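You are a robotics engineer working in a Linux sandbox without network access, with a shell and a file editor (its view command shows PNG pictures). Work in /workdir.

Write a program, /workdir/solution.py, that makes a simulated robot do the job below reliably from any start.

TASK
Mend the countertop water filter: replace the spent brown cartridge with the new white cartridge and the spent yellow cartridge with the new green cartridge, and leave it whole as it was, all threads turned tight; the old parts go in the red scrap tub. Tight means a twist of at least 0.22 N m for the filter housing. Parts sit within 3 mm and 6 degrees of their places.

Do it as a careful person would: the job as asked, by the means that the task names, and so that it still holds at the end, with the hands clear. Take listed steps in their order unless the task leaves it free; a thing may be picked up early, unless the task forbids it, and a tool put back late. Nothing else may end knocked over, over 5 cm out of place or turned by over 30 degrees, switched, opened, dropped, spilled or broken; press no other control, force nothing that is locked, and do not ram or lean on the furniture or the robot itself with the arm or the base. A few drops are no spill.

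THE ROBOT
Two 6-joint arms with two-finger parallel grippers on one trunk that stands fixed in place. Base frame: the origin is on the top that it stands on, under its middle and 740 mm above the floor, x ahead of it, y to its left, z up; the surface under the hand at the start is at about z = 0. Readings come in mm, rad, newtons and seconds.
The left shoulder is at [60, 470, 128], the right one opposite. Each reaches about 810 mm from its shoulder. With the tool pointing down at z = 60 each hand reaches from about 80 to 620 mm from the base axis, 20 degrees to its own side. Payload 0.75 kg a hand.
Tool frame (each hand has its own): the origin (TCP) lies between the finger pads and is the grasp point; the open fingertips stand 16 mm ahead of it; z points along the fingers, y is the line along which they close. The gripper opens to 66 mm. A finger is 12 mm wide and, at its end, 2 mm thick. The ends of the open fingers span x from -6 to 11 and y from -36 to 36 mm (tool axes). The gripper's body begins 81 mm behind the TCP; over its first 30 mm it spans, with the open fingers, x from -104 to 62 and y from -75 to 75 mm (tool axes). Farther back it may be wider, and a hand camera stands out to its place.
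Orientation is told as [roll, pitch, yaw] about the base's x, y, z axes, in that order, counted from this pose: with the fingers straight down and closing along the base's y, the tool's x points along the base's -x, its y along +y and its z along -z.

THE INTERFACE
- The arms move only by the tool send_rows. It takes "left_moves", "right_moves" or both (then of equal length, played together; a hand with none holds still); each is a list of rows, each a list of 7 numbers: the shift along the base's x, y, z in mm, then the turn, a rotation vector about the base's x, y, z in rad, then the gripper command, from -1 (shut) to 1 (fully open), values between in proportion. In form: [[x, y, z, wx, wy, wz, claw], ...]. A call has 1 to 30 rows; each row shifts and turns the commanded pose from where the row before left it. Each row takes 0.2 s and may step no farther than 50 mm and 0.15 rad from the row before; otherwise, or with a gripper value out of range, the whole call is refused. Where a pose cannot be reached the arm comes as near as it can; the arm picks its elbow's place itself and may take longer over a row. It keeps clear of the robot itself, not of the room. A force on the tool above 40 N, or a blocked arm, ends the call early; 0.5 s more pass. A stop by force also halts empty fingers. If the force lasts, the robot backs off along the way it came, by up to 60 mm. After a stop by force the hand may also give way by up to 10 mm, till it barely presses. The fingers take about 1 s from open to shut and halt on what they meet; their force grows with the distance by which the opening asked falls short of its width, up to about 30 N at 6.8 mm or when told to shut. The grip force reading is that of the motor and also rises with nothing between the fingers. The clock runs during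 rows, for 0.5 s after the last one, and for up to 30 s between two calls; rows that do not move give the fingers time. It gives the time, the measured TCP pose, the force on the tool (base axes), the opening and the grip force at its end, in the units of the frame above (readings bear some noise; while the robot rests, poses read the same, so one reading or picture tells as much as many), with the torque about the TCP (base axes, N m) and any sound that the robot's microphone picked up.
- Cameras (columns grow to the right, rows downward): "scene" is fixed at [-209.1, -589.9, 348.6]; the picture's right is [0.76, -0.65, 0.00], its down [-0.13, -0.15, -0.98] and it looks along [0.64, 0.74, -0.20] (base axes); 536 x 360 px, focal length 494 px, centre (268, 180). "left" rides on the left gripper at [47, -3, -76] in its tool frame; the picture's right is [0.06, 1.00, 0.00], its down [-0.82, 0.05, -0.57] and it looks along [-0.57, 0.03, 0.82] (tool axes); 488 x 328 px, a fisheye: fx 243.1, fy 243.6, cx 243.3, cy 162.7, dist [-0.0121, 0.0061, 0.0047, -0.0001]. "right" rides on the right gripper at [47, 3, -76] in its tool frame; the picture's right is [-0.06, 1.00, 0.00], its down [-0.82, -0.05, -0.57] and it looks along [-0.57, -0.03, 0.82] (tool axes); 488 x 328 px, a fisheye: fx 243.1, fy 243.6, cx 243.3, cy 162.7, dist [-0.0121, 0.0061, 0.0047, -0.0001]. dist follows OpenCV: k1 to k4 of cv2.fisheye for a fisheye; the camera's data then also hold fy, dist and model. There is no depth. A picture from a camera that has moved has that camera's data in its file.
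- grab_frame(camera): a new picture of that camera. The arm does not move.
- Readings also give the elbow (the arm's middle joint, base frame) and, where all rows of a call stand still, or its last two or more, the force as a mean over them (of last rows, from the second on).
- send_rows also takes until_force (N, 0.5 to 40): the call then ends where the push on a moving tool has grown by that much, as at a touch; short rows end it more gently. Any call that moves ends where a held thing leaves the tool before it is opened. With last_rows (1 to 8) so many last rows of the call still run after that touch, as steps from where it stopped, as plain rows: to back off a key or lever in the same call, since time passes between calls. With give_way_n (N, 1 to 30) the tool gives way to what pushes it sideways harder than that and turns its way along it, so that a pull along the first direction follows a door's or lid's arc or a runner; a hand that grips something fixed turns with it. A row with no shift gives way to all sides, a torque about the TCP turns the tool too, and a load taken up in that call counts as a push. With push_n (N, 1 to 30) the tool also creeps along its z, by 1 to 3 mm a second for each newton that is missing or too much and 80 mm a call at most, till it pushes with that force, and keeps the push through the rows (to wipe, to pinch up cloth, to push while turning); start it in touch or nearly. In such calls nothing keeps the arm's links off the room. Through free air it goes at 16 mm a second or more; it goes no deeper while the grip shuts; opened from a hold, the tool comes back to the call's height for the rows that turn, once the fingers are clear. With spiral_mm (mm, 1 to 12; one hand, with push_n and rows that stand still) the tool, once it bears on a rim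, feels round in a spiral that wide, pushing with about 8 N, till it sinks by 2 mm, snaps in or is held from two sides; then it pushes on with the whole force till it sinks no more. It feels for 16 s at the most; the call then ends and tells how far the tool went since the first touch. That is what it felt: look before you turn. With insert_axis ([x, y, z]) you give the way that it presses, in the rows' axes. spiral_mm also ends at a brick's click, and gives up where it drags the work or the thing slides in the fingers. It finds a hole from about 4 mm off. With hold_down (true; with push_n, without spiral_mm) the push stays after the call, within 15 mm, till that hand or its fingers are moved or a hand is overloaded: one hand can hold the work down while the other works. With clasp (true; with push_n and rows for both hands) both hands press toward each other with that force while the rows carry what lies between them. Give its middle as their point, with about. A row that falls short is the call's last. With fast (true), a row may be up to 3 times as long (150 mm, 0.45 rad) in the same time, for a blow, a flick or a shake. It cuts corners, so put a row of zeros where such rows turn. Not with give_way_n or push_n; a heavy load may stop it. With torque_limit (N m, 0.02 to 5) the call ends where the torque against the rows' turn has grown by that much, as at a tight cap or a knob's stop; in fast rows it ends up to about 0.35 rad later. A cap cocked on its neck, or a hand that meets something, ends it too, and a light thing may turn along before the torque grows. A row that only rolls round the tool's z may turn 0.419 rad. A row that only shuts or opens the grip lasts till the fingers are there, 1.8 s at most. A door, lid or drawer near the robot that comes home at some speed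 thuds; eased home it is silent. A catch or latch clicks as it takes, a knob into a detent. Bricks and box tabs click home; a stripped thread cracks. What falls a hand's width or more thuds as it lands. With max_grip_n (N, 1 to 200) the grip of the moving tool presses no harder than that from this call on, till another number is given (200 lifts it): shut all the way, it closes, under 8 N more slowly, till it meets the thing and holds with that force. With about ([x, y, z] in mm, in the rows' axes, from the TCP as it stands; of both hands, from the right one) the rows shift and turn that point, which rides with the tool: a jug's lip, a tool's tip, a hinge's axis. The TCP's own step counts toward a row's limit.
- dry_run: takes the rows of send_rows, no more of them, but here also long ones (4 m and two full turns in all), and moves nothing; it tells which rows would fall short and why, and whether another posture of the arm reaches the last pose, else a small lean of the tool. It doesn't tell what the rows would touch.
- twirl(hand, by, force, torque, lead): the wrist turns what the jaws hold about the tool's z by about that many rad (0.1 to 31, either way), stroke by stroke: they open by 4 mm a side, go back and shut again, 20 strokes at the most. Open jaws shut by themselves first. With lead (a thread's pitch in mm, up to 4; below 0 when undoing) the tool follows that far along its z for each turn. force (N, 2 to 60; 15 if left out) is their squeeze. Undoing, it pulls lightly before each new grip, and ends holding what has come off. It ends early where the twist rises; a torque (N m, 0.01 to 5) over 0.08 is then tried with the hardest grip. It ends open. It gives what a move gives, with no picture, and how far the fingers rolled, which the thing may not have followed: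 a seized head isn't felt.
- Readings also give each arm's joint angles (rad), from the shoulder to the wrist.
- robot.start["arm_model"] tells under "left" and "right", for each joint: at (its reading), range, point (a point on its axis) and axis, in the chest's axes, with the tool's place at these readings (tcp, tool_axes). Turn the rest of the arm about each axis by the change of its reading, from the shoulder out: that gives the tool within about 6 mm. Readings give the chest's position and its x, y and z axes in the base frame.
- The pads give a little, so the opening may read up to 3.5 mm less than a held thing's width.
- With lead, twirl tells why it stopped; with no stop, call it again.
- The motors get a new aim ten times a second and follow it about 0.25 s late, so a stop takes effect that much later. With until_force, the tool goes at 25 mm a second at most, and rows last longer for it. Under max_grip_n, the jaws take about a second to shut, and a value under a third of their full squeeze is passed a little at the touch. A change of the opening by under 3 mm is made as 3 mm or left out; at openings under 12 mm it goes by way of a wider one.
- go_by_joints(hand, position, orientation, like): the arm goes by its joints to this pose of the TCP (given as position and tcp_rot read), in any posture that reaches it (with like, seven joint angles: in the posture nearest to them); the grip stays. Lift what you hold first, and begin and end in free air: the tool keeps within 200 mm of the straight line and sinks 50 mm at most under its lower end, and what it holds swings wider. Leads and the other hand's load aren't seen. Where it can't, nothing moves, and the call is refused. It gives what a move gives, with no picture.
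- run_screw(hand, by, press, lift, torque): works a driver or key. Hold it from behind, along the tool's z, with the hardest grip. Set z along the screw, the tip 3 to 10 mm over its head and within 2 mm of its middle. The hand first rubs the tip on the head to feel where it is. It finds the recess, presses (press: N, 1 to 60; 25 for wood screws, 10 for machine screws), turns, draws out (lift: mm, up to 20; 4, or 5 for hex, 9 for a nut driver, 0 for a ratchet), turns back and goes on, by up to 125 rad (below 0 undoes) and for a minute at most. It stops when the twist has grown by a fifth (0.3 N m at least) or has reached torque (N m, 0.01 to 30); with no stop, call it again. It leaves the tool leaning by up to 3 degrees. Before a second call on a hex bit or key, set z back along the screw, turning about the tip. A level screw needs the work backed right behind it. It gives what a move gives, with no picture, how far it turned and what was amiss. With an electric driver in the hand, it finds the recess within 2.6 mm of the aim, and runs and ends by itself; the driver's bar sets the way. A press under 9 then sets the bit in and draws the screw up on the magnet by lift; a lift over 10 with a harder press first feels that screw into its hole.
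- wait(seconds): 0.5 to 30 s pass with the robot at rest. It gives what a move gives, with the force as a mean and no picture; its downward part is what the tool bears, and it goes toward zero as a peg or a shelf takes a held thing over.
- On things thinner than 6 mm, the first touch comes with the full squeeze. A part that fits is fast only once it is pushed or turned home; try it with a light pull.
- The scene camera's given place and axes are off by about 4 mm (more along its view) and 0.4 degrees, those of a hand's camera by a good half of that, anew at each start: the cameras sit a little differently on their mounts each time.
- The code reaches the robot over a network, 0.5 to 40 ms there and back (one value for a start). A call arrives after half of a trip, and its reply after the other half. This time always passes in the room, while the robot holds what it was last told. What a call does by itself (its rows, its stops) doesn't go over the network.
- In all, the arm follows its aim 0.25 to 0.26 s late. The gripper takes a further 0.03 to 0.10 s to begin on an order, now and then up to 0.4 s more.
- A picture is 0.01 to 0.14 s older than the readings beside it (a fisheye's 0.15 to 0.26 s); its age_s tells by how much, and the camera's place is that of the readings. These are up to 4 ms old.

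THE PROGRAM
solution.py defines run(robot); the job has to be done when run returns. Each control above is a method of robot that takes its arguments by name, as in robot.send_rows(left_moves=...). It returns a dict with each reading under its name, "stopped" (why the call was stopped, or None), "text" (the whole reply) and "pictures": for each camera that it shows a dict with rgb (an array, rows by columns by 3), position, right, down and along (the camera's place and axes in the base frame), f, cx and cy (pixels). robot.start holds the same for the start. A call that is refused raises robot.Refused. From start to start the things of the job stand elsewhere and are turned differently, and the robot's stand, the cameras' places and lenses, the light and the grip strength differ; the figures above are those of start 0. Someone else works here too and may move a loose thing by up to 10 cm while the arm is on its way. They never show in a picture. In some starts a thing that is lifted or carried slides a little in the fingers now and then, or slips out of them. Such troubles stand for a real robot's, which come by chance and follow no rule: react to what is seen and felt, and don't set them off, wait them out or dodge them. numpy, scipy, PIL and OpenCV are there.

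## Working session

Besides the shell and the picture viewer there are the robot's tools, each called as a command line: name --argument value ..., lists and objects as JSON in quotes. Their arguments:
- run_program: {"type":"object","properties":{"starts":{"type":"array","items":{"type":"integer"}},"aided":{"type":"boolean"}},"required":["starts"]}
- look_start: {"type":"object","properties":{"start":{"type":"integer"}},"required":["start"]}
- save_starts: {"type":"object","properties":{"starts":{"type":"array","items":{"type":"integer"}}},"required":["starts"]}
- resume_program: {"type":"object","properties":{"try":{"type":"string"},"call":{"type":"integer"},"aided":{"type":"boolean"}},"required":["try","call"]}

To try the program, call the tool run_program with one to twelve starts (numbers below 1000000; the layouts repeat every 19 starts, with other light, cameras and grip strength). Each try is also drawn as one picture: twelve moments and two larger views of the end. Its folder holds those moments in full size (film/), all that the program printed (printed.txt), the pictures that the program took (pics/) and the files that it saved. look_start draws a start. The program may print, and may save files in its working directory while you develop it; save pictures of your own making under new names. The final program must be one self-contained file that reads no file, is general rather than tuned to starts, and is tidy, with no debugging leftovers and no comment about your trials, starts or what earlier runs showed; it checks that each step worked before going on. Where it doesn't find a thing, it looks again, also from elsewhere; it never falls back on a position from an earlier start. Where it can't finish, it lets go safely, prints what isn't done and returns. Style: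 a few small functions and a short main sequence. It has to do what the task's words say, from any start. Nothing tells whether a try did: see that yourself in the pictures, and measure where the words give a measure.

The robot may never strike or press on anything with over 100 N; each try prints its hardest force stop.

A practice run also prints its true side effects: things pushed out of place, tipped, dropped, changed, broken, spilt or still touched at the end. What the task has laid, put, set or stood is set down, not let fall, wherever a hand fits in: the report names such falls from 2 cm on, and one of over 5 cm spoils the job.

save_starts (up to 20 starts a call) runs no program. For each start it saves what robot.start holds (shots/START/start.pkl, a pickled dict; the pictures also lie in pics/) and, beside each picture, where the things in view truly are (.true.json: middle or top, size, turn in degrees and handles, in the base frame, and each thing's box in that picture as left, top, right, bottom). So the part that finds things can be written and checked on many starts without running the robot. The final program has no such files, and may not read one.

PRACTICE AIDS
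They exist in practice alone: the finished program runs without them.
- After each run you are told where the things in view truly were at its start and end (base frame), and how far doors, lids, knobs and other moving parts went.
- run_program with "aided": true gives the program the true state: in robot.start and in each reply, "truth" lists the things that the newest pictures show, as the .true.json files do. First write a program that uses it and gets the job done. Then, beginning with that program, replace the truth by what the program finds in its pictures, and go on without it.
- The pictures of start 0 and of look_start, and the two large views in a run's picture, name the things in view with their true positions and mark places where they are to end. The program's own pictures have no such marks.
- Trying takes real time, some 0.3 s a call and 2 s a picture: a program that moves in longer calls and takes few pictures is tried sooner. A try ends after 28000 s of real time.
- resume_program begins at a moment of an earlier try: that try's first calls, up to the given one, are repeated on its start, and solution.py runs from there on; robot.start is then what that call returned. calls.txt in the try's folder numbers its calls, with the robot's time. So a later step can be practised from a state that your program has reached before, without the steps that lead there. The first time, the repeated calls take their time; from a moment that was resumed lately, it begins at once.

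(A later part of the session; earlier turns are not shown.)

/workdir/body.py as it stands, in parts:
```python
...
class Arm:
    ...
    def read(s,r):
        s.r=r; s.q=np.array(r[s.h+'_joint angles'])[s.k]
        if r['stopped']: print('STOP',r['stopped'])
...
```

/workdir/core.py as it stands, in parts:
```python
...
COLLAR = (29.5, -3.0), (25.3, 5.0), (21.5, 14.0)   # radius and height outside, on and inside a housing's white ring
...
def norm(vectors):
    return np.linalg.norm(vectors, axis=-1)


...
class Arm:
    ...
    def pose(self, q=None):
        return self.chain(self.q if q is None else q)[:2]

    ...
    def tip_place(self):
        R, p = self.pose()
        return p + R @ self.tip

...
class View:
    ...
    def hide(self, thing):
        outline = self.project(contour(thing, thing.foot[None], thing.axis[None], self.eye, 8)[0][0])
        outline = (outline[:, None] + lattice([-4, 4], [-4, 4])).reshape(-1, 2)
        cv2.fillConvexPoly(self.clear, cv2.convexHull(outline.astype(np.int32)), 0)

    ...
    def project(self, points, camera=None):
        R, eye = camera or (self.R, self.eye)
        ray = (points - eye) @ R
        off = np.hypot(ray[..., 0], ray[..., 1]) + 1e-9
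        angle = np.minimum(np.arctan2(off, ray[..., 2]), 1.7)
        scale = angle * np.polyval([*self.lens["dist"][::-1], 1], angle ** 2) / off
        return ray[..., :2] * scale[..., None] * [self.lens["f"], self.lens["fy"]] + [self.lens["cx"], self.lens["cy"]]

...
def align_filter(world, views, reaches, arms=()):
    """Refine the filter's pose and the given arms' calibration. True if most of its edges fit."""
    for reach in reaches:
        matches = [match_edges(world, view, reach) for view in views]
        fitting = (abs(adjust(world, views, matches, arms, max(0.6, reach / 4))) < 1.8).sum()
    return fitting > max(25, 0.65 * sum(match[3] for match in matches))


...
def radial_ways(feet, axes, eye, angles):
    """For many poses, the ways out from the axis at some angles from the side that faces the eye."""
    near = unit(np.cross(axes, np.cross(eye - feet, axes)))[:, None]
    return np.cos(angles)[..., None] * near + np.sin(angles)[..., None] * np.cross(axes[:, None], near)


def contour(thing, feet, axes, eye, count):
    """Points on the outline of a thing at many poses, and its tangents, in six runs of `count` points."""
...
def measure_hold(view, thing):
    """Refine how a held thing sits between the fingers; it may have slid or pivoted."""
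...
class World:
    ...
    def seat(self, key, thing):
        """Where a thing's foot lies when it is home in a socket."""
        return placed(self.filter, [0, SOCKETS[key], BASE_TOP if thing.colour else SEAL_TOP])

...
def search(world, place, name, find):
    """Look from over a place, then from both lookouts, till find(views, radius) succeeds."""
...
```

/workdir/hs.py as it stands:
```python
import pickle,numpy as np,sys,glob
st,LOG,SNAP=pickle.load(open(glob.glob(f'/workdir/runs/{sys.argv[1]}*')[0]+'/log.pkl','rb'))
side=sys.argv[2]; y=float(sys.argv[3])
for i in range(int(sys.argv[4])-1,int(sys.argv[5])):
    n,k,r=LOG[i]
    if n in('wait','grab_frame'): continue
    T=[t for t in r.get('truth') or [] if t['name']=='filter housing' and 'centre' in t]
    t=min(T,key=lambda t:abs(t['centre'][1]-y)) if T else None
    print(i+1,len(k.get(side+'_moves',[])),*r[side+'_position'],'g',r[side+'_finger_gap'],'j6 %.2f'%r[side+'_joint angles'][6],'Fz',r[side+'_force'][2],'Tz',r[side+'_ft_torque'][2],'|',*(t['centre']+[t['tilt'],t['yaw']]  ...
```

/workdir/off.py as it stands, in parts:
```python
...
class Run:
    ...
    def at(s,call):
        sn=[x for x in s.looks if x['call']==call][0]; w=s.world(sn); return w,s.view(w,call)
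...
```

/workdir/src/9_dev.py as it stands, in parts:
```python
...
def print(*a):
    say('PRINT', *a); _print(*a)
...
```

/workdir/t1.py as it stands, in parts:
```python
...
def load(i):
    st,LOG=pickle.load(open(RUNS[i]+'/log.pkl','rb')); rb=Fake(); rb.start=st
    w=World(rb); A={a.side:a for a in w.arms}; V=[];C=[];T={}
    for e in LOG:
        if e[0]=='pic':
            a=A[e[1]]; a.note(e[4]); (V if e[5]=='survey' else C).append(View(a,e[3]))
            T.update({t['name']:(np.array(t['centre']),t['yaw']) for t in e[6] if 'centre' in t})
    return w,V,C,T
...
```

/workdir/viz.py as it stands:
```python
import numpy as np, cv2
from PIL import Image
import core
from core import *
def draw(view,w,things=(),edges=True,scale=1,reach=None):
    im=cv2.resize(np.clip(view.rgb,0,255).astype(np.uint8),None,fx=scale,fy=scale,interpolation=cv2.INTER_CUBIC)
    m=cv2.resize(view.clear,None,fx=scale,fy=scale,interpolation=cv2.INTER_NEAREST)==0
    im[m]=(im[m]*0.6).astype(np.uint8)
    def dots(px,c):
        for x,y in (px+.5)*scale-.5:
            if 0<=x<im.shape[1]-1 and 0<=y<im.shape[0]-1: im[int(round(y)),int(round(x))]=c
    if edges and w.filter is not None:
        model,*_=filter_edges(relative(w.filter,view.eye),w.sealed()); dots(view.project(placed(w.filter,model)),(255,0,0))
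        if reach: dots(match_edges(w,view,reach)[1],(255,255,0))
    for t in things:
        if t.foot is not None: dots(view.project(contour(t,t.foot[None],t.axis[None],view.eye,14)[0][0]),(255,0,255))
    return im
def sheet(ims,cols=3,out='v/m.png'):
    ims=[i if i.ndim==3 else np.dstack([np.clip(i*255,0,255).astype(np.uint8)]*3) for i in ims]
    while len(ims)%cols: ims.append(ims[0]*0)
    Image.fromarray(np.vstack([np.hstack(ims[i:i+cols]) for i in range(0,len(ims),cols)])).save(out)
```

resume_program --try "014_start6" --call 200 --aided true

```text
start 6: the program ran to its end; ended at 504 s after 97 calls; force stops 0; side effects: wf housing0 is still touched; picture: runs/017_start6/film.png
truly, at the start (base frame, mm): red seal middle [250.0, 115.0, 40.0], turned -90.0 degrees; white cartridge middle [32.0, 309.0, 48.0], turned 117.0 degrees; red seal middle [250.0, 30.0, 40.0], turned -90.0 degrees; black cartridge middle [250.0, 30.0, 86.0], turned -90.0 degrees; red seal middle [250.0, -55.0, 40.0], turned -90.0 degrees; green cartridge middle [122.0, 221.0, 48.0], turned 103.0 degrees; filter housing middle [250.0, 115.0, 98.0], turned -90.0 degrees; filter housing middle [250.0, 30.0, 98.0], turned -90.0 degrees; filter housing middle [250.0, -55.0, 98.0], turned -90.0 degrees; filter spout middle [250.0, -165.0, 125.0], turned -90.0 degrees; spent brown cartridge middle [250.0, 115.0, 86.0], turned -90.0 degrees; spent yellow cartridge middle [250.0, -55.0, 86.0], turned -90.0 degrees; red scrap tub top [318.0, 311.0, 4.0], turned -72.0 degrees; seal board middle [390.0, -140.0, 13.0], turned -90.0 degrees; red scrap tub middle [318.0, 311.0, 20.0], turned -72.0 degrees; filter base middle [250.0, 9.0, 30.0], turned -90.0 degrees
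truly, at the end (base frame, mm): red seal middle [250.0, 115.0, 40.0], turned -90.0 degrees; white cartridge middle [251.0, 115.0, 86.0], turned 170.0 degrees; red seal middle [250.0, 30.0, 40.0], turned -90.0 degrees; black cartridge middle [251.0, 30.0, 86.0], turned -90.0 degrees; red seal middle [250.0, -55.0, 40.0], turned -90.0 degrees; green cartridge middle [122.0, 221.0, 48.0], turned 103.0 degrees; filter housing middle [256.0, 119.0, 116.0], turned 70.0 degrees; filter housing middle [250.0, 30.0, 98.0], turned -90.0 degrees; filter housing middle [250.0, -55.0, 98.0], turned -90.0 degrees; filter spout middle [250.0, -165.0, 125.0], turned -90.0 degrees; spent brown cartridge middle [306.0, 311.0, 21.0], turned 18.0 degrees; spent yellow cartridge middle [250.0, -55.0, 86.0], turned -90.0 degrees; red scrap tub top [318.0, 311.0, 4.0], turned -72.0 degrees; filter base middle [250.0, 9.0, 30.0], turned -90.0 degrees; red scrap tub middle [318.0, 311.0, 20.0], turned -72.0 degrees; leaflet middle [553.0, 139.0, 133.0], turned -88.0 degrees
-0.04 g 52.6 j6 1.67 ([261.0, 116.0, 124.0], 5, 69.0) 
--- (-4, 0) tip [252.4 109.5  51.4] F [0.1, -1.3, 10.1] Tz 0.01 g 52.4 j6 1.11 ([248.0, 111.0, 110.0], 2, 34.0) 
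  on False tip [252.8 105.8  50.9] F [1.4, -4.5, 0.5] Tz -0.13 g 52.4 j6 1.41 ([249.0, 110.0, 110.0], 1, 50.0) 
  felt 15 s tip [243.3 102.4  47.4] F [4.4, -8.4, 8.6] Tz 0.09 g 52.8 j6 1.49 ([239.0, 109.0, 110.0], 7, 55.0) 
  on False tip [243.6  99.   48.6] F [3.2, -4.7, -0.3] Tz -0.17 g 52.8 j6 1.78 ([239.0, 110.0, 110.0], 6, 72.0) 
  pull 10.4 tip [241.8 102.   59. ] F [0.7, 0.1, -7.4] Tz -0.01 g 52.8 j6 1.78 ([237.0, 113.0, 121.0], 6, 73.0) 
--- (0, 4) tip [256.3 114.1  54.1] F [0.3, -0.5, 22.4] Tz 0.06 g 52.2 j6 1.00 ([250.0, 115.0, 107.0], 0, 34.0) 
  on True tip [255.8 114.1  53.8] F [-2.3, 2.9, -3.4] Tz 0.11 g 52.2 j6 1.03 ([250.0, 115.0, 107.0], 0, 35.0) stopped in row 3 (left hand): the torque grew by the amount 
  in tip [258.9 112.9  59.3] F [-3.1, 3.3, -2.7] Tz 0.13 g 52.2 j6 -0.48 ([250.0, 115.0, 113.0], 1, -51.0) 
  pull 17.9 tip [260.5 111.   77.1] F [-0.6, 0.6, -6.8] Tz -0.01 g 52.2 j6 -0.48 ([252.0, 113.0, 131.0], 1, -51.0) 
  out tip [260.5 105.5  76. ] F [2.4, -0.6, -0.9] Tz -0.13 g 52.2 j6 1.82 ([256.0, 109.0, 130.0], 2, 81.0) 
  pull 18.2 tip [259.7 103.2  94.2] F [-0.3, 3.1, -7.7] Tz -0.07 g 52.2 j6 1.83 ([255.0, 107.0, 148.0], 2, 81.0) 
--- (0, 0) tip [259.1 110.2  57.2] F [2.2, -3.2, 15.7] Tz -0.02 g 52.4 j6 1.03 ([254.0, 113.0, 110.0], 1, 34.0) 
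  on False tip [258.9 108.3  58.4] F [-2.1, 4.4, -4.0] Tz -0.07 g 52.4 j6 1.33 ([254.0, 112.0, 111.0], 1, 51.0) 
  felt 17 s tip [257.6 104.2  57.9] F [-6.7, -0.2, 9.5] Tz 0.15 g 52.4 j6 1.36 ([253.0, 111.0, 111.0], 3, 54.0) 
  on False tip [263.7 111.2  56.8] F [-3.9, 5.7, 1.8] Tz -0.17 g 52.4 j6 1.64 ([259.0, 118.0, 111.0], 3, 71.0) 
  pull 5.5 tip [261.4 115.9  62.3] F [-2.2, -0.2, -6.1] Tz -0.07 g 52.4 j6 1.65 ([258.0, 122.0, 116.0], 2, 72.0) 
--- (4, 3) tip [263.6 112.9  54.6] F [0.2, -1.2, 15.5] Tz 0.03 g 52.4 j6 1.01 ([260.0, 115.0, 110.0], 2, 34.0) 
  on False tip [264.4 111.4  54.7] F [0.8, 1.2, -1.0] Tz -0.17 g 52.4 j6 1.30 ([260.0, 115.0, 110.0], 2, 51.0) 
  felt 17 s tip [259.6 112.   51.3] F [1.9, -3.2, 13.1] Tz -0.02 g 52.6 j6 1.35 ([255.0, 117.0, 109.0], 6, 53.0) 
  on False tip [263.2 112.8  50.9] F [2.5, -0.7, 5.8] Tz -0.23 g 52.6 j6 1.65 ([258.0, 119.0, 109.0], 6, 70.0) 
  pull 7.0 tip [260.6 112.2  58. ] F [0.1, 0.8, -6.6] Tz -0.09 g 52.6 j6 1.65 ([256.0, 119.0, 116.0], 6, 70.0) 
calls 97 time 503.6 cpu 2
```

```bash
cd /workdir && head -12 runs/017_start6/printed.txt | cut -c1-150; grep -v "PRINT\| roll " runs/017_start6/trace.txt | cut -c1-150 | head -22
```

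```text
--- (0, 0) tip [264.1 111.6  54.7] F [3.2, -0.2, 14.5] Tz 0.03 g 52.4 j6 1.01 ([257.0, 115.0, 109.0], 3, 29.0) 
  on False tip [264.1 113.   54.7] F [1.4, -1.0, 0.4] Tz -0.08 g 52.4 j6 1.31 ([257.0, 117.0, 109.0], 4, 46.0) 
  felt 4 s tip [266.6 112.   41.5] F [3.5, -6.0, 3.5] Tz -0.03 g 52.4 j6 1.31 ([257.0, 116.0, 108.0], 4, 51.0) stopped in row 2 (left hand): it sank a
  on False tip [268.9 114.8  42.3] F [1.2, -0.8, -2.1] Tz -0.18 g 52.4 j6 1.61 ([259.0, 117.0, 110.0], 4, 68.0) 
  pull 16.4 tip [268.3 113.2  58.7] F [1.8, -3.2, -3.9] Tz 0.02 g 52.4 j6 1.62 ([258.0, 117.0, 126.0], 4, 68.0) 
--- (3, -3) tip [259.3 107.5  52.2] F [0.6, -4.0, 8.1] Tz -0.06 g 52.4 j6 1.08 ([254.0, 110.0, 110.0], 1, 33.0) 
  on False tip [260.6 105.3  52.8] F [-1.2, 3.7, -1.9] Tz -0.13 g 52.4 j6 1.38 ([255.0, 109.0, 111.0], 1, 50.0) 
  felt 17 s tip [254.9 103.3  52.1] F [-8.4, 3.9, 7.0] Tz 0.15 g 52.6 j6 1.39 ([249.0, 111.0, 111.0], 3, 51.0) 
  on False tip [268.2 109.4  52. ] F [-2.4, 4.0, 0.7] Tz -0.19 g 52.6 j6 1.67 ([261.0, 117.0, 112.0], 6, 68.0) 
  pull 12.1 tip [268.7 109.   64.1] F [-1.5, 0.6, -6.5] Tz -0.04 g 52.6 j6 1.67 ([261.0, 116.0, 124.0], 5, 69.0) 
--- (-4, 0) tip [252.4 109.5  51.4] F [0.1, -1.3, 10.1] Tz 0.01 g 52.4 j6 1.11 ([248.0, 111.0, 110.0], 2, 34.0) 
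  on False tip [252.8 105.8  50.9] F [1.4, -4.5, 0.5] Tz -0.13 g 52.4 j6 1.41 ([249.0, 110.0, 110.0], 1, 50.0) 
[2 t=305]        line l 1 p [256.3 113.1 160.5] tip z 64.7 miss [ 0.6  1.  -3.3] 0.4 F [3.6, -7.3, -2.5] T [-0.12, -0.01, 0.08] j6 1.01 gap 52.6 
[4 t=306]     hold housing of the brown cartridge 0.89 [-0.1 -0.  95.2] -0.7 gap 52.6 est [257.4 113.4 122.2] tilt 0.3 err [ 4.4 -2.6  2.2] truetilt 1
[4 t=306]     align 1 True filter [254.5  27.7] -1.2 fit 141/0.92 err [ 4.5 -2.3]
[6 t=308]        settle l 2 p [255.  112.7 162.1] tip z 67.0 miss [-0.8  0.1  0.8] 0.5 F [-0.2, -1.5, -3.7] T [-0.06, -0.09, 0.13] j6 1.01 gap 52.6 
[7 t=310]        line l 1 p [256.  113.3 151.8] tip z 56.7 miss [1.2 0.1 2.7] 0.3 F [2.6, -2.9, 7.0] T [0.2, 0.26, 0.06] j6 1.01 gap 52.6 
[9 t=312]        lower l 2 p [261.2 113.  149.9] tip z 54.7  F [3.2, -0.2, 14.5] T [0.44, 0.23, 0.03] j6 1.01 gap 52.4 3.7469249824100075
[11 t=316]     on_thread False [264.1 113.   54.7] -0.08 est [257.4 113.4 122.2] tilt 0.3 err [ 0.4 -3.6 13.2] truetilt 4
[12 t=320]    ! send_rows stopped in row 2 (left hand): it sank and bears again, or is held from two sides; the commanded pose is now the measured one
[12 t=320]        feel_round l 1 p [263.  113.1 136.6] tip z 41.5  F [3.5, -6.0, 3.5] T [0.27, 0.07, -0.03] j6 1.31 gap 52.4 
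[14 t=324]     on_thread False [268.9 114.8  42.3] -0.18 est [257.4 113.4 122.2] tilt 0.3 err [-1.6 -3.6 12.2] truetilt 4
[15 t=325]        line l 1 p [264.  114.3 153.7] tip z 58.7 miss [-0.6 -1.7  4.4] 0.6 F [1.8, -3.2, -3.9] T [0.12, 0.01, 0.02] j6 1.62 gap 52.4 
[17 t=329]        line l 1 p [255.2 116.  160. ] tip z 64.9 miss [ 0.   4.1 -3.1] 0.5 F [-4.9, 10.4, -3.6] T [-0.08, -0.1, 0.1] j6 1.02 gap 52.4 
[19 t=330]     hold housing of the brown cartridge 0.80 [ 9.2  1.2 85.9] -6.4 gap 52.4 est [252.5 116.7 130.4] tilt 5.8 err [ 4.5 -2.3 -1.6] truetilt 
[19 t=330]     align 1 True filter [254.4  27.1] -1.1 fit 127/0.89 err [ 4.4 -2.9]
[20 t=331]        line l 1 p [257.6 107.2 159. ] tip z 72.7 miss [-1.4 -0.4 -2. ] 0.3 F [4.7, -7.4, 0.1] T [0.09, 0.14, -0.06] j6 1.08 gap 52.4 
[22 t=333]        settle l 3 p [258.8 107.7 159.2] tip z 72.8 miss [ 0.4  0.4 -1.8] 0.4 F [3.5, -5.8, 0.0] T [0.09, 0.07, -0.09] j6 1.08 gap 52.4 
[23 t=335]        line l 1 p [258.5 107.2 139.6] tip z 53.3 miss [-0.3 -0.5 -0.7] 0.2 F [0.7, -1.8, 2.7] T [0.13, -0.02, -0.04] j6 1.08 gap 52.4 
[24 t=336]        lower l 1 p [258.8 106.5 138.5] tip z 52.2  F [0.6, -4.0, 8.1] T [0.17, 0.23, -0.06] j6 1.08 gap 52.4 1.1507129561874478
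[26 t=340]     on_thread False [260.6 105.3  52.8] -0.13 est [252.5 116.7 130.4] tilt 5.8 err [-2.5  7.7 19.4] truetilt 1
[27 t=357]    ! send_rows None the left tool went since the first touch: [-5.6, 2.0, -0.7]
[27 t=357]        feel_round l 1 p [253.8 108.3 138.3] tip z 52.1  F [-8.4, 3.9, 7.0] T [-0.13, 0.12, 0.15] j6 1.39 gap 52.6 
[29 t=361]     on_thread False [268.2 109.4  52. ] -0.19 est [252.5 116.7 130.4] tilt 5.8 err [-8.5 -0.3 18.4] truetilt 6
```

```bash
cd /workdir && python3 hs.py 017_start6 left 115 5 11; python3 - <<'E'
import pickle,glob,numpy as np
# housing truth around each first descent in full runs
for d in sorted(glob.glob('runs/01[134]_*')):
    try: st,LOG,SN=pickle.load(open(d+'/log.pkl','rb'))
    except Exception: continue
    L=open(d+'/trace.txt').read().split('\n'); inside=False
    for i,l in enumerate(L):
        if '>> ' in l and 'pick' not in l and 'let_go' not in l and 'unscrew' not in l: inside='close_housing' in l
        if inside and ' lower ' in l:
            w=l.split(); c=int(w[0][1:]); n=int(w[4]); side={'l':'left','r':'right'}[w[3]]; out=[]
            for k in range(c-n-1,c+1):
                r=LOG[k-1][2]; T=r.get('truth') or []; p=r.get(side+'_position')
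                H=[t for t in T if t['name']=='filter housing' and 'centre' in t]; S=[t for t in T if t['name']=='red seal' and 'centre' in t]
                if not H or not S or p is None: continue
                h=min(H,key=lambda t:abs(t['centre'][1]-p[1])); s=min(S,key=lambda t:abs(t['centre'][1]-p[1]))
                out.append('(%d,%d,%d t%d F%d)'%(h['centre'][0]-s['centre'][0],h['centre'][1]-s['centre'][1],h['centre'][2],h['tilt'],r[side+'_force'][2]))
            print(d[5:],side[0],*out)
E
```

```text
5 2 258.9 124.1 160.0 g 52.6 j6 1.01 Fz -1.9 Tz 0.1 | 252.0 116.0 121.0 1 29.0
6 2 258.8 124.1 160.1 g 52.6 j6 1.01 Fz -3.7 Tz 0.13 | 252.0 116.0 121.0 1 29.0
7 5 259.5 124.2 149.8 g 52.6 j6 1.01 Fz 7.0 Tz 0.06 | 253.0 115.0 110.0 1 28.0
8 3 261.9 124.4 148.9 g 52.4 j6 1.01 Fz 12.4 Tz 0.04 | 255.0 115.0 110.0 1 28.0
9 3 265.0 124.3 147.8 g 52.4 j6 1.01 Fz 14.5 Tz 0.03 | 257.0 115.0 109.0 3 29.0
10 2 264.8 124.2 147.5 g 52.4 j6 1.01 Fz 1.0 Tz -0.05 | 257.0 115.0 109.0 3 29.0
11 7 265.5 125.5 147.5 g 52.4 j6 1.31 Fz 0.4 Tz -0.08 | 257.0 117.0 109.0 4 46.0
013_start0 l (1,2,114 t1 F0) (1,2,111 t1 F3) (3,2,110 t0 F9)
013_start0 r (2,0,121 t0 F0) (3,0,112 t0 F3) (4,0,110 t1 F8) (6,-1,109 t3 F7)
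013_start16 l (3,3,121 t0 F0) (4,-1,114 t1 F2) (4,-1,111 t1 F2) (5,-1,110 t1 F11)
013_start16 r (2,-2,110 t1 F3) (0,0,107 t0 F4) (0,0,107 t0 F13)
014_start2 l (4,2,126 t1 F-2) (3,2,112 t1 F3) (0,0,107 t0 F4) (0,0,107 t0 F9)
014_start3 l (3,1,120 t1 F-3) (4,0,112 t1 F2) (4,1,110 t1 F9) (6,1,109 t2 F8)
014_start3 l (-1,0,131 t1 F-1) (-1,0,110 t1 F2) (0,0,107 t0 F4) (0,0,107 t0 F6)
014_start3 r (0,0,119 t1 F1) (1,1,111 t1 F2) (0,0,107 t0 F6) (0,0,107 t0 F13)
014_start3 r (1,0,120 t1 F-4) (1,0,113 t1 F3) (2,1,109 t1 F3) (0,0,107 t0 F12) (0,0,107 t0 F18)
014_start4 l (2,0,122 t1 F-3) (0,0,107 t0 F3) (0,0,107 t0 F10)
014_start4 r (1,0,121 t0 F-1) (0,0,111 t0 F2) (0,0,107 t0 F6) (0,0,107 t0 F12)
014_start5 l (2,0,119 t1 F-1) (2,-1,111 t2 F3) (2,-1,111 t2 F6)
014_start5 r (2,0,124 t1 F1) (1,0,110 t1 F2) (0,0,107 t0 F6) (0,0,107 t0 F13)
014_start6 l (2,0,120 t1 F0) (4,-2,111 t2 F4) (4,-1,111 t1 F9) (5,-2,110 t0 F14) (5,-2,110 t0 F16)
014_start6 l (2,0,121 t1 F0) (2,0,111 t2 F5) (4,0,110 t0 F11) (6,0,109 t2 F14) (8,-1,108 t5 F18)
```

```bash
cd /workdir && cat > t13.py <<'E'
from off import *
rows=[]
for d in sorted(glob.glob('runs/01[34]_*')) if len(sys.argv)<2 else sorted(sum((glob.glob('runs/'+a+'*') for a in sys.argv[1:]),[])):
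    r=Run(d)
    for sn in r.looks:
        side=sn['side']; h=sn['held'][side=='right']
        if not h or h.split()[-2] not in('white','green') and 'housing' not in h: continue
        w,v=r.at(sn['call']); a=v.arm; key='brown' if 'brown' in h or 'white' in h else 'yellow'; t=a.held; seat=w.seat(key,t)
        if norm((a.tip_place-seat)[:2])>8 or not 58<a.tip_place[2]<75 or not v.truth: continue
        measure_hold(v,t); v.hide(t); align_filter(w,[v],(8,5,3)); seat=w.seat(key,t)
        T=min([x for x in v.truth if (t.colour or 'housing') in x['name'] and 'centre' in x],key=lambda x:norm(x['centre']-t.at(.5))); S=min([x for x in v.truth if x['name']=='red seal' and 'centre' in x],key=lambda x:norm(x['centre']-seat))
        true=(np.array(T['centre'])-S['centre'])[:2]; est=(t.at(.5)-seat)[:2]; R=a.pose()[0]
        print(d[5:],side[0],h[:5],'true-est',true-est,'tool',(true-est)@R[:2,:2],'face %4.0f'%np.degrees(np.arctan2(-R[1,0],-R[0,0])),'dz %.1f'%(T['centre'][2]-t.at(.5)[2]),'tilt est',np.degrees(t.axis[:2]),T['tilt'])
E
python3 t13.py
```

```text
013_start0 l white true-est [0.3 0.4] tool [-0.3  0.4] face    0 dz -0.5 tilt est [-0.4  0.1] 1
013_start0 l white true-est [-0.4  1. ] tool [0.4 1. ] face   -0 dz -0.4 tilt est [-0.1  0.8] 1
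013_start0 l housi true-est [1.1 0.9] tool [-1.   0.9] face   -1 dz -0.1 tilt est [-0.1  0.4] 1
013_start0 r green true-est [0.  0.6] tool [-0.2  0.5] face   16 dz -0.1 tilt est [-0.1 -0. ] 1
013_start0 r green true-est [0.7 0.5] tool [-0.8  0.4] face   15 dz -0.3 tilt est [1.1 0.3] 3
013_start0 r housi true-est [ 1.7 -0.2] tool [-1.7 -0.2] face   -0 dz -1.7 tilt est [-0.  -0.1] 0
013_start16 l white true-est [0.3 0.1] tool [-0.3  0.1] face   -0 dz -0.1 tilt est [-0.1 -0.1] 0
013_start16 l housi true-est [2.8 0.9] tool [-2.8  0.9] face    0 dz -0.9 tilt est [-0.1  0.1] 0
013_start16 r green true-est [ 0.4 -0.9] tool [-0.1 -0.9] face   15 dz 1.2 tilt est [-0.1  0. ] 1
013_start16 r housi true-est [ 2.1 -1. ] tool [-2.1 -1. ] face    0 dz 0.1 tilt est [0.2 0.2] 1
014_start2 l white true-est [-0.   0.1] tool [0.  0.1] face    0 dz 0.5 tilt est [ 0.3 -0.4] 1
014_start2 l housi true-est [2.5 0.4] tool [-2.5  0.3] face    1 dz 2.1 tilt est [0.1 0.4] 1
014_start3 l white true-est [ 0.7 -0.6] tool [-0.7 -0.6] face   -0 dz 0.5 tilt est [-0.5 -0.9] 1
014_start3 l housi true-est [ 2.8 -0. ] tool [-2.8 -0. ] face    0 dz -1.4 tilt est [ 0.3 -0.3] 0
014_start3 l housi true-est [-0.8 -0.2] tool [ 0.8 -0.2] face   -0 dz 2.3 tilt est [-0.3  0.3] 1
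014_start3 r green true-est [-0.   0.1] tool [-0.   0.1] face   15 dz -0.1 tilt est [-0.2  0. ] 0
014_start3 r housi true-est [ 1.8 -0.1] tool [-1.8 -0.1] face    1 dz -1.4 tilt est [-0.2  0. ] 1
014_start3 r housi true-est [1.7 0.8] tool [-1.7  0.8] face   -0 dz 1.8 tilt est [0.  0.3] 1
014_start4 l white true-est [10.3 -3.1] tool [-10.   -3.1] face   -0 dz -0.3 tilt est [9.7 0.3] 12
014_start4 l white true-est [0.4 0.2] tool [-0.4  0.2] face   -0 dz -0.3 tilt est [0.  0.6] 1
014_start4 l housi true-est [2.  0.5] tool [-2.   0.5] face   -1 dz -0.7 tilt est [-0.4 -0.3] 1
014_start4 r green true-est [ 0.3 -0.3] tool [-0.2 -0.3] face   15 dz 0.9 tilt est [0.4 0.4] 1
014_start4 r housi true-est [1. 0.] tool [-1.  0.] face   -0 dz 0.1 tilt est [ 0.  -0.1] 1
014_start5 l white true-est [ 0.4 -0.4] tool [-0.4 -0.4] face    0 dz -0.3 tilt est [-0.4  0.6] 1
014_start5 l housi true-est [2.  0.5] tool [-2.   0.5] face    0 dz 0.3 tilt est [1.  0.2] 1
014_start5 r green true-est [-0.6  0.2] tool [0.5 0.3] face   16 dz 0.9 tilt est [-0.1 -0.5] 1
014_start5 r housi true-est [1.  0.7] tool [-1.1  0.7] face    0 dz 0.1 tilt est [ 0.1 -0.2] 1
014_start6 l white true-est [1.  0.4] tool [-1.   0.4] face    0 dz -1.7 tilt est [ 0.1 -0.2] 1
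014_start6 l housi true-est [2.6 0.9] tool [-2.6  0.9] face   -0 dz -1.7 tilt est [ 0.  -0.1] 1
014_start6 l housi true-est [1.1 0.3] tool [-1.1  0.3] face   -0 dz -0.6 tilt est [0.4 0.2] 1
```

```bash
cd /workdir && cat > t14.py <<'E'
from off import *
ims=[]
for d,call in (('014_start6',None),('014_start3',None)):
    r=Run(d); n=0
    for sn in r.looks:
        h=sn['held'][sn['side']=='right']
        if not h or 'housing' not in h: continue
        w,v=r.at(sn['call']); a=v.arm; t=a.held
        if norm((a.tip_place-w.seat('brown',t))[:2])>8 or not 58<a.tip_place[2]<75: continue
        measure_hold(v,t); c=v.project(t.at(.5)[None])[0].astype(int); S=4; x0,y0=c[0]-80,c[1]-75
        im=cv2.resize(v.rgb[y0:y0+190,x0:x0+160].astype(np.uint8)[...,::-1],None,fx=S,fy=S,interpolation=cv2.INTER_CUBIC); raw=im.copy()
        def dots(P,col):
            for p in v.project(P.reshape(-1,3)): cv2.circle(im,tuple(np.round((p-[x0,y0]+.5)*S-.5).astype(int)),1,col,-1)
        dots(contour(t,t.foot[None],t.axis[None],v.eye,10)[0],(0,0,255))
        out=radial_ways(t.foot[None],t.axis[None],v.eye,np.linspace(-1.1,1.1,9))
        for R_,H in COLLAR: dots(t.foot+R_*out+H*t.axis,(0,255,0))
        ims+=[raw,im] if not ims else [im]; break
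cv2.imwrite('v/m.png',np.hstack(ims))
E
python3 t14.py
```

```text
(no output)
```

View /workdir/v/m.png

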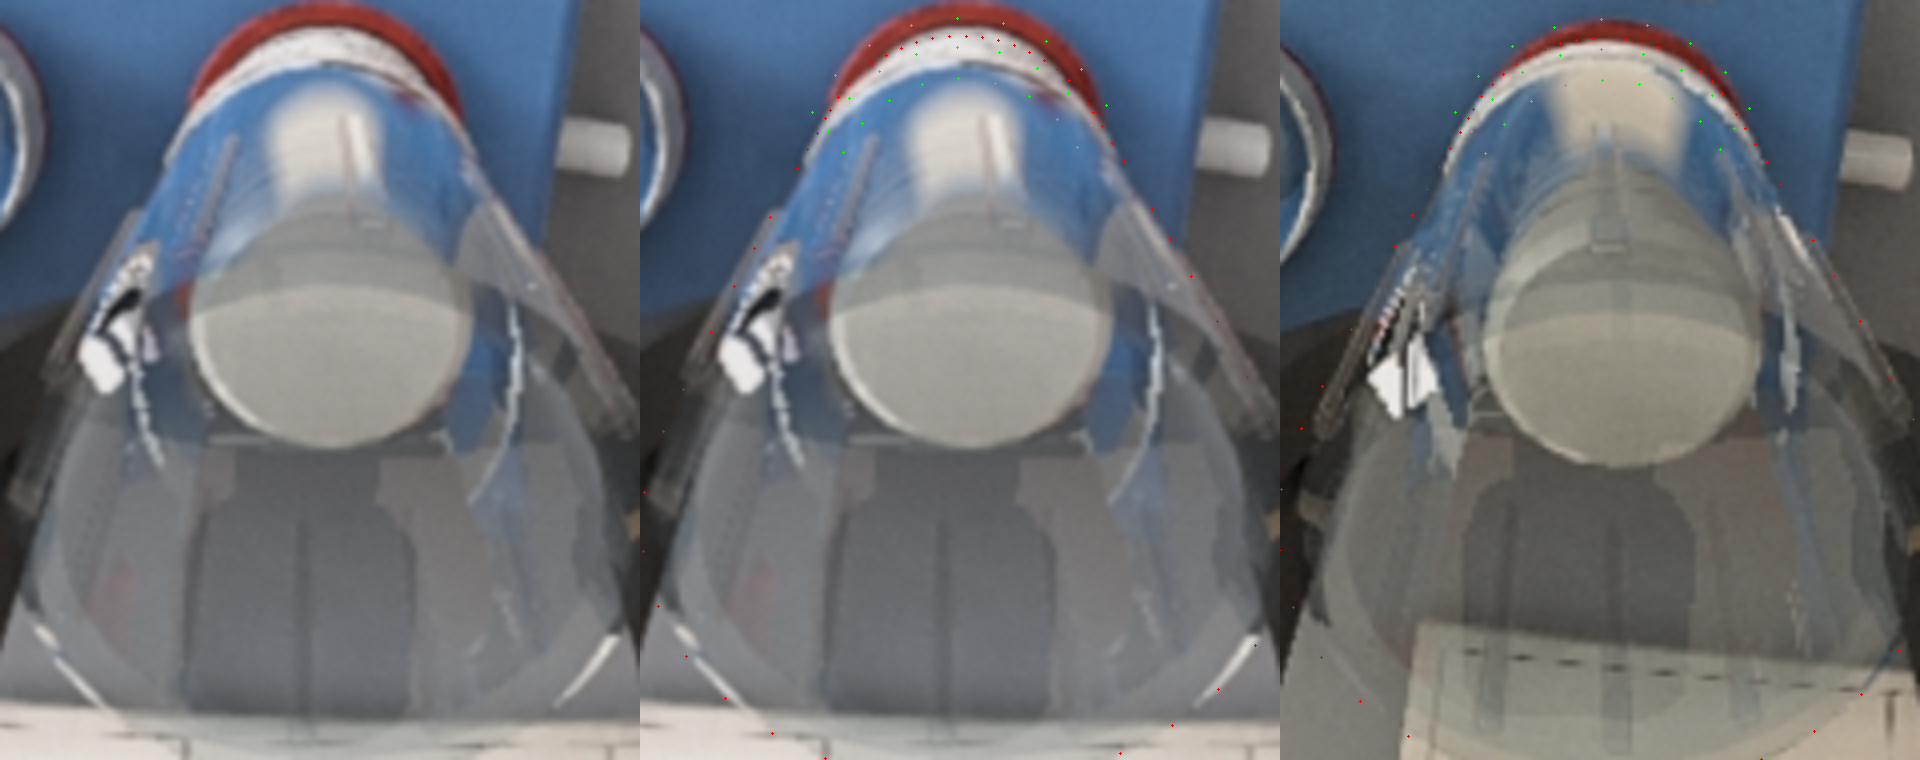

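```bash
cd /workdir && for d in runs/013_start0 runs/013_start16 runs/014_start[3456]; do echo $d; grep -h ">> close_housing\|>> open_h\|>> disc\| hold housing" $d/trace.txt | awk '/>> close/{c=1;printf "  ";next} />>/{if(c)print "";c=0;next} c{match($0,/cartridge [0-9.]+ \[[^]]*\] [-0-9.]+/); printf "%s | ", substr($0,RSTART+10,RLENGTH-10)} END{print ""}' | sed 's/  */ /g'; done
```

```text
runs/013_start0
 0.71 [-0.1 0. 95. ] -0.3 | 0.67 [ 2.1 0.1 96.2] -0.9 | 0.79 [ 2. -0. 93.7] -1.1 | 
 0.74 [-0.7 0.3 95.6] 0.4 | 0.78 [-1.3 -0.3 94.5] 0.3 | 0.87 [-0.7 0.3 94. ] 0.4 | 
runs/013_start16
 0.68 [-0.1 -0.2 96.1] 0.1 | 0.71 [ 0.5 -0.1 96.4] -0.1 | 0.85 [ 0.3 -0.2 95.7] -0.2 | 
 0.72 [ 1.8 -0.3 96.7] -0.8 | 0.78 [ 0.9 -0.5 93.8] -0.6 | 0.82 [ 2.1 0. 93.2] -1.0 | 
runs/014_start3
 0.77 [ 0.5 -0.7 94.1] -0.0 | 0.76 [ 0.1 -0.5 94.2] -0.2 | 0.81 [ 0.7 -0.4 94.5] -0.4 | 0.78 [ 1. -0.3 107.5] -0.9 | 0.68 [ -0.3 0.3 108. ] -0.7 | 0.71 [ -0.4 0.3 108.2] -0.5 | 
 0.71 [ 0.9 -0.8 95. ] -0.6 | 0.84 [ 2.2 -0.3 94. ] -1.2 | 0.87 [ 1.7 -0.3 94.2] -1.1 | 0.83 [ 2.7 -0.4 97.4] -0.5 | 0.78 [ 3.1 -0.7 99.3] -0.7 | 0.84 [ 2.5 -0.8 99.9] -0.3 | 
runs/014_start4
 0.75 [-0.9 -0.5 97.2] -0.2 | 0.75 [-0.3 -0.8 97.4] -1.0 | 0.80 [-0.8 -0.6 96.9] -0.9 | 
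 0.73 [ 0.3 -0.5 94. ] -0.2 | 0.78 [ 0.4 -0.2 94.2] -0.8 | 0.86 [ 0.2 0.1 94.5] -0.8 | 
runs/014_start5
 0.68 [-1.1 -0.6 95.1] 0.1 | 0.75 [-2.4 -1. 96.2] 0.6 | 0.79 [-0.9 -0.8 94.9] -0.3 | 
 0.70 [ 1.1 -0.8 95. ] -0.8 | 0.79 [ 2. -0.4 94.9] -1.3 | 0.86 [ 1.9 -0.4 95.3] -1.6 | 
runs/014_start6
 0.76 [-1. 0.6 96.4] -0.3 | 0.71 [-0.4 0.3 95.8] -0.6 | 0.89 [ 0.1 0.2 95.4] -0.8 | 0.72 [ 2.9 0.2 91.3] -1.2 | 0.63 [ 2.5 0.9 91.2] -1.2 | 0.86 [ 3. 0.6 90.6] -1.7 | 0.81 [-1.9 -0.2 95.7] 1.0 | 0.70 [ 5.5 0.9 95. ] -1.0 | 0.55 [10.1 1.3 94.6] -2.5 | 0.58 [15.3 1.5 95. ] -4.0 | 
```

```bash
cd /workdir && python3 - <<'E'
import glob,re
for d in sorted(glob.glob('runs/01[34]_*')):
    L=open(d+'/trace.txt').read().split('\n'); out=[]; on=False
    for l in L:
        if '>> unscrew' in l: on=True; out.append('|')
        elif '>> ' in l: on=False
        if on and ' roll ' in l: out.append(re.search(r'T \[.*, (\S+)\]',l).group(1))
    print(d[5:],*out[:36])
E
grep -c . runs/014_start3/trace.txt; python3 -c "
import pickle;s=pickle.load(open('runs/014_start3/log.pkl','rb'))[0];print(s['arm_model']['left']['range'])"
```

```text
013_start0 | 0.12 -0.15 0.14 -0.14 0.11 -0.17 0.1 -0.12 | 0.11 -0.14 0.1 -0.18 0.13 -0.15 0.17 -0.13
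013_start16 | 0.07 -0.15 0.05 -0.13 0.06 -0.14 0.08 -0.08 | 0.16 -0.17 0.11 -0.15 0.14 -0.18 0.07 -0.08
014_start1
014_start2 | 0.1 -0.15 0.09 -0.19 0.09 -0.12 0.12 -0.13 | 0.09 -0.2 0.08 -0.15 0.13 -0.19 0.1 -0.11
014_start3 | 0.14 -0.16 0.1 -0.16 0.13 -0.17 0.1 -0.1 | 0.15 -0.13 0.15 -0.14 0.1 -0.09 0.1 -0.1 -0.11 0.21 -0.12 0.2 -0.13 0.14 -0.12 0.15 -0.69 0.53 1.02 | 0.06 -0.14 0.14 -0.11 0.1 -0.09
014_start4 | 0.08 -0.12 0.1 -0.1 0.1 -0.13 0.07 -0.1 | 0.11 -0.16 0.12 -0.18 0.1 -0.21 0.09 -0.09
014_start5 | 0.13 -0.15 0.11 -0.15 0.12 -0.16 0.15 -0.09 | 0.11 -0.16 0.08 -0.15 0.1 -0.2 0.11 -0.11
014_start6 | 0.07 -0.16 0.08 -0.17 0.08 -0.15 0.07 -0.11 | 0.12 0.1 | | 0.05 -0.63 | 0.1 -0.09 0.07 0.07 | | 0.08 -0.14 0.09 -0.07 0.1 -0.08 0.09 -0.12 -0.77
543
[[-3.05433, 3.05433], [-1.81514, 1.22173], [0.0, 0.0], [0.03491, 3.10669], [-3.05433, 3.05433], [-1.8326, 2.19911], [-3.05433, 3.05433]]
```

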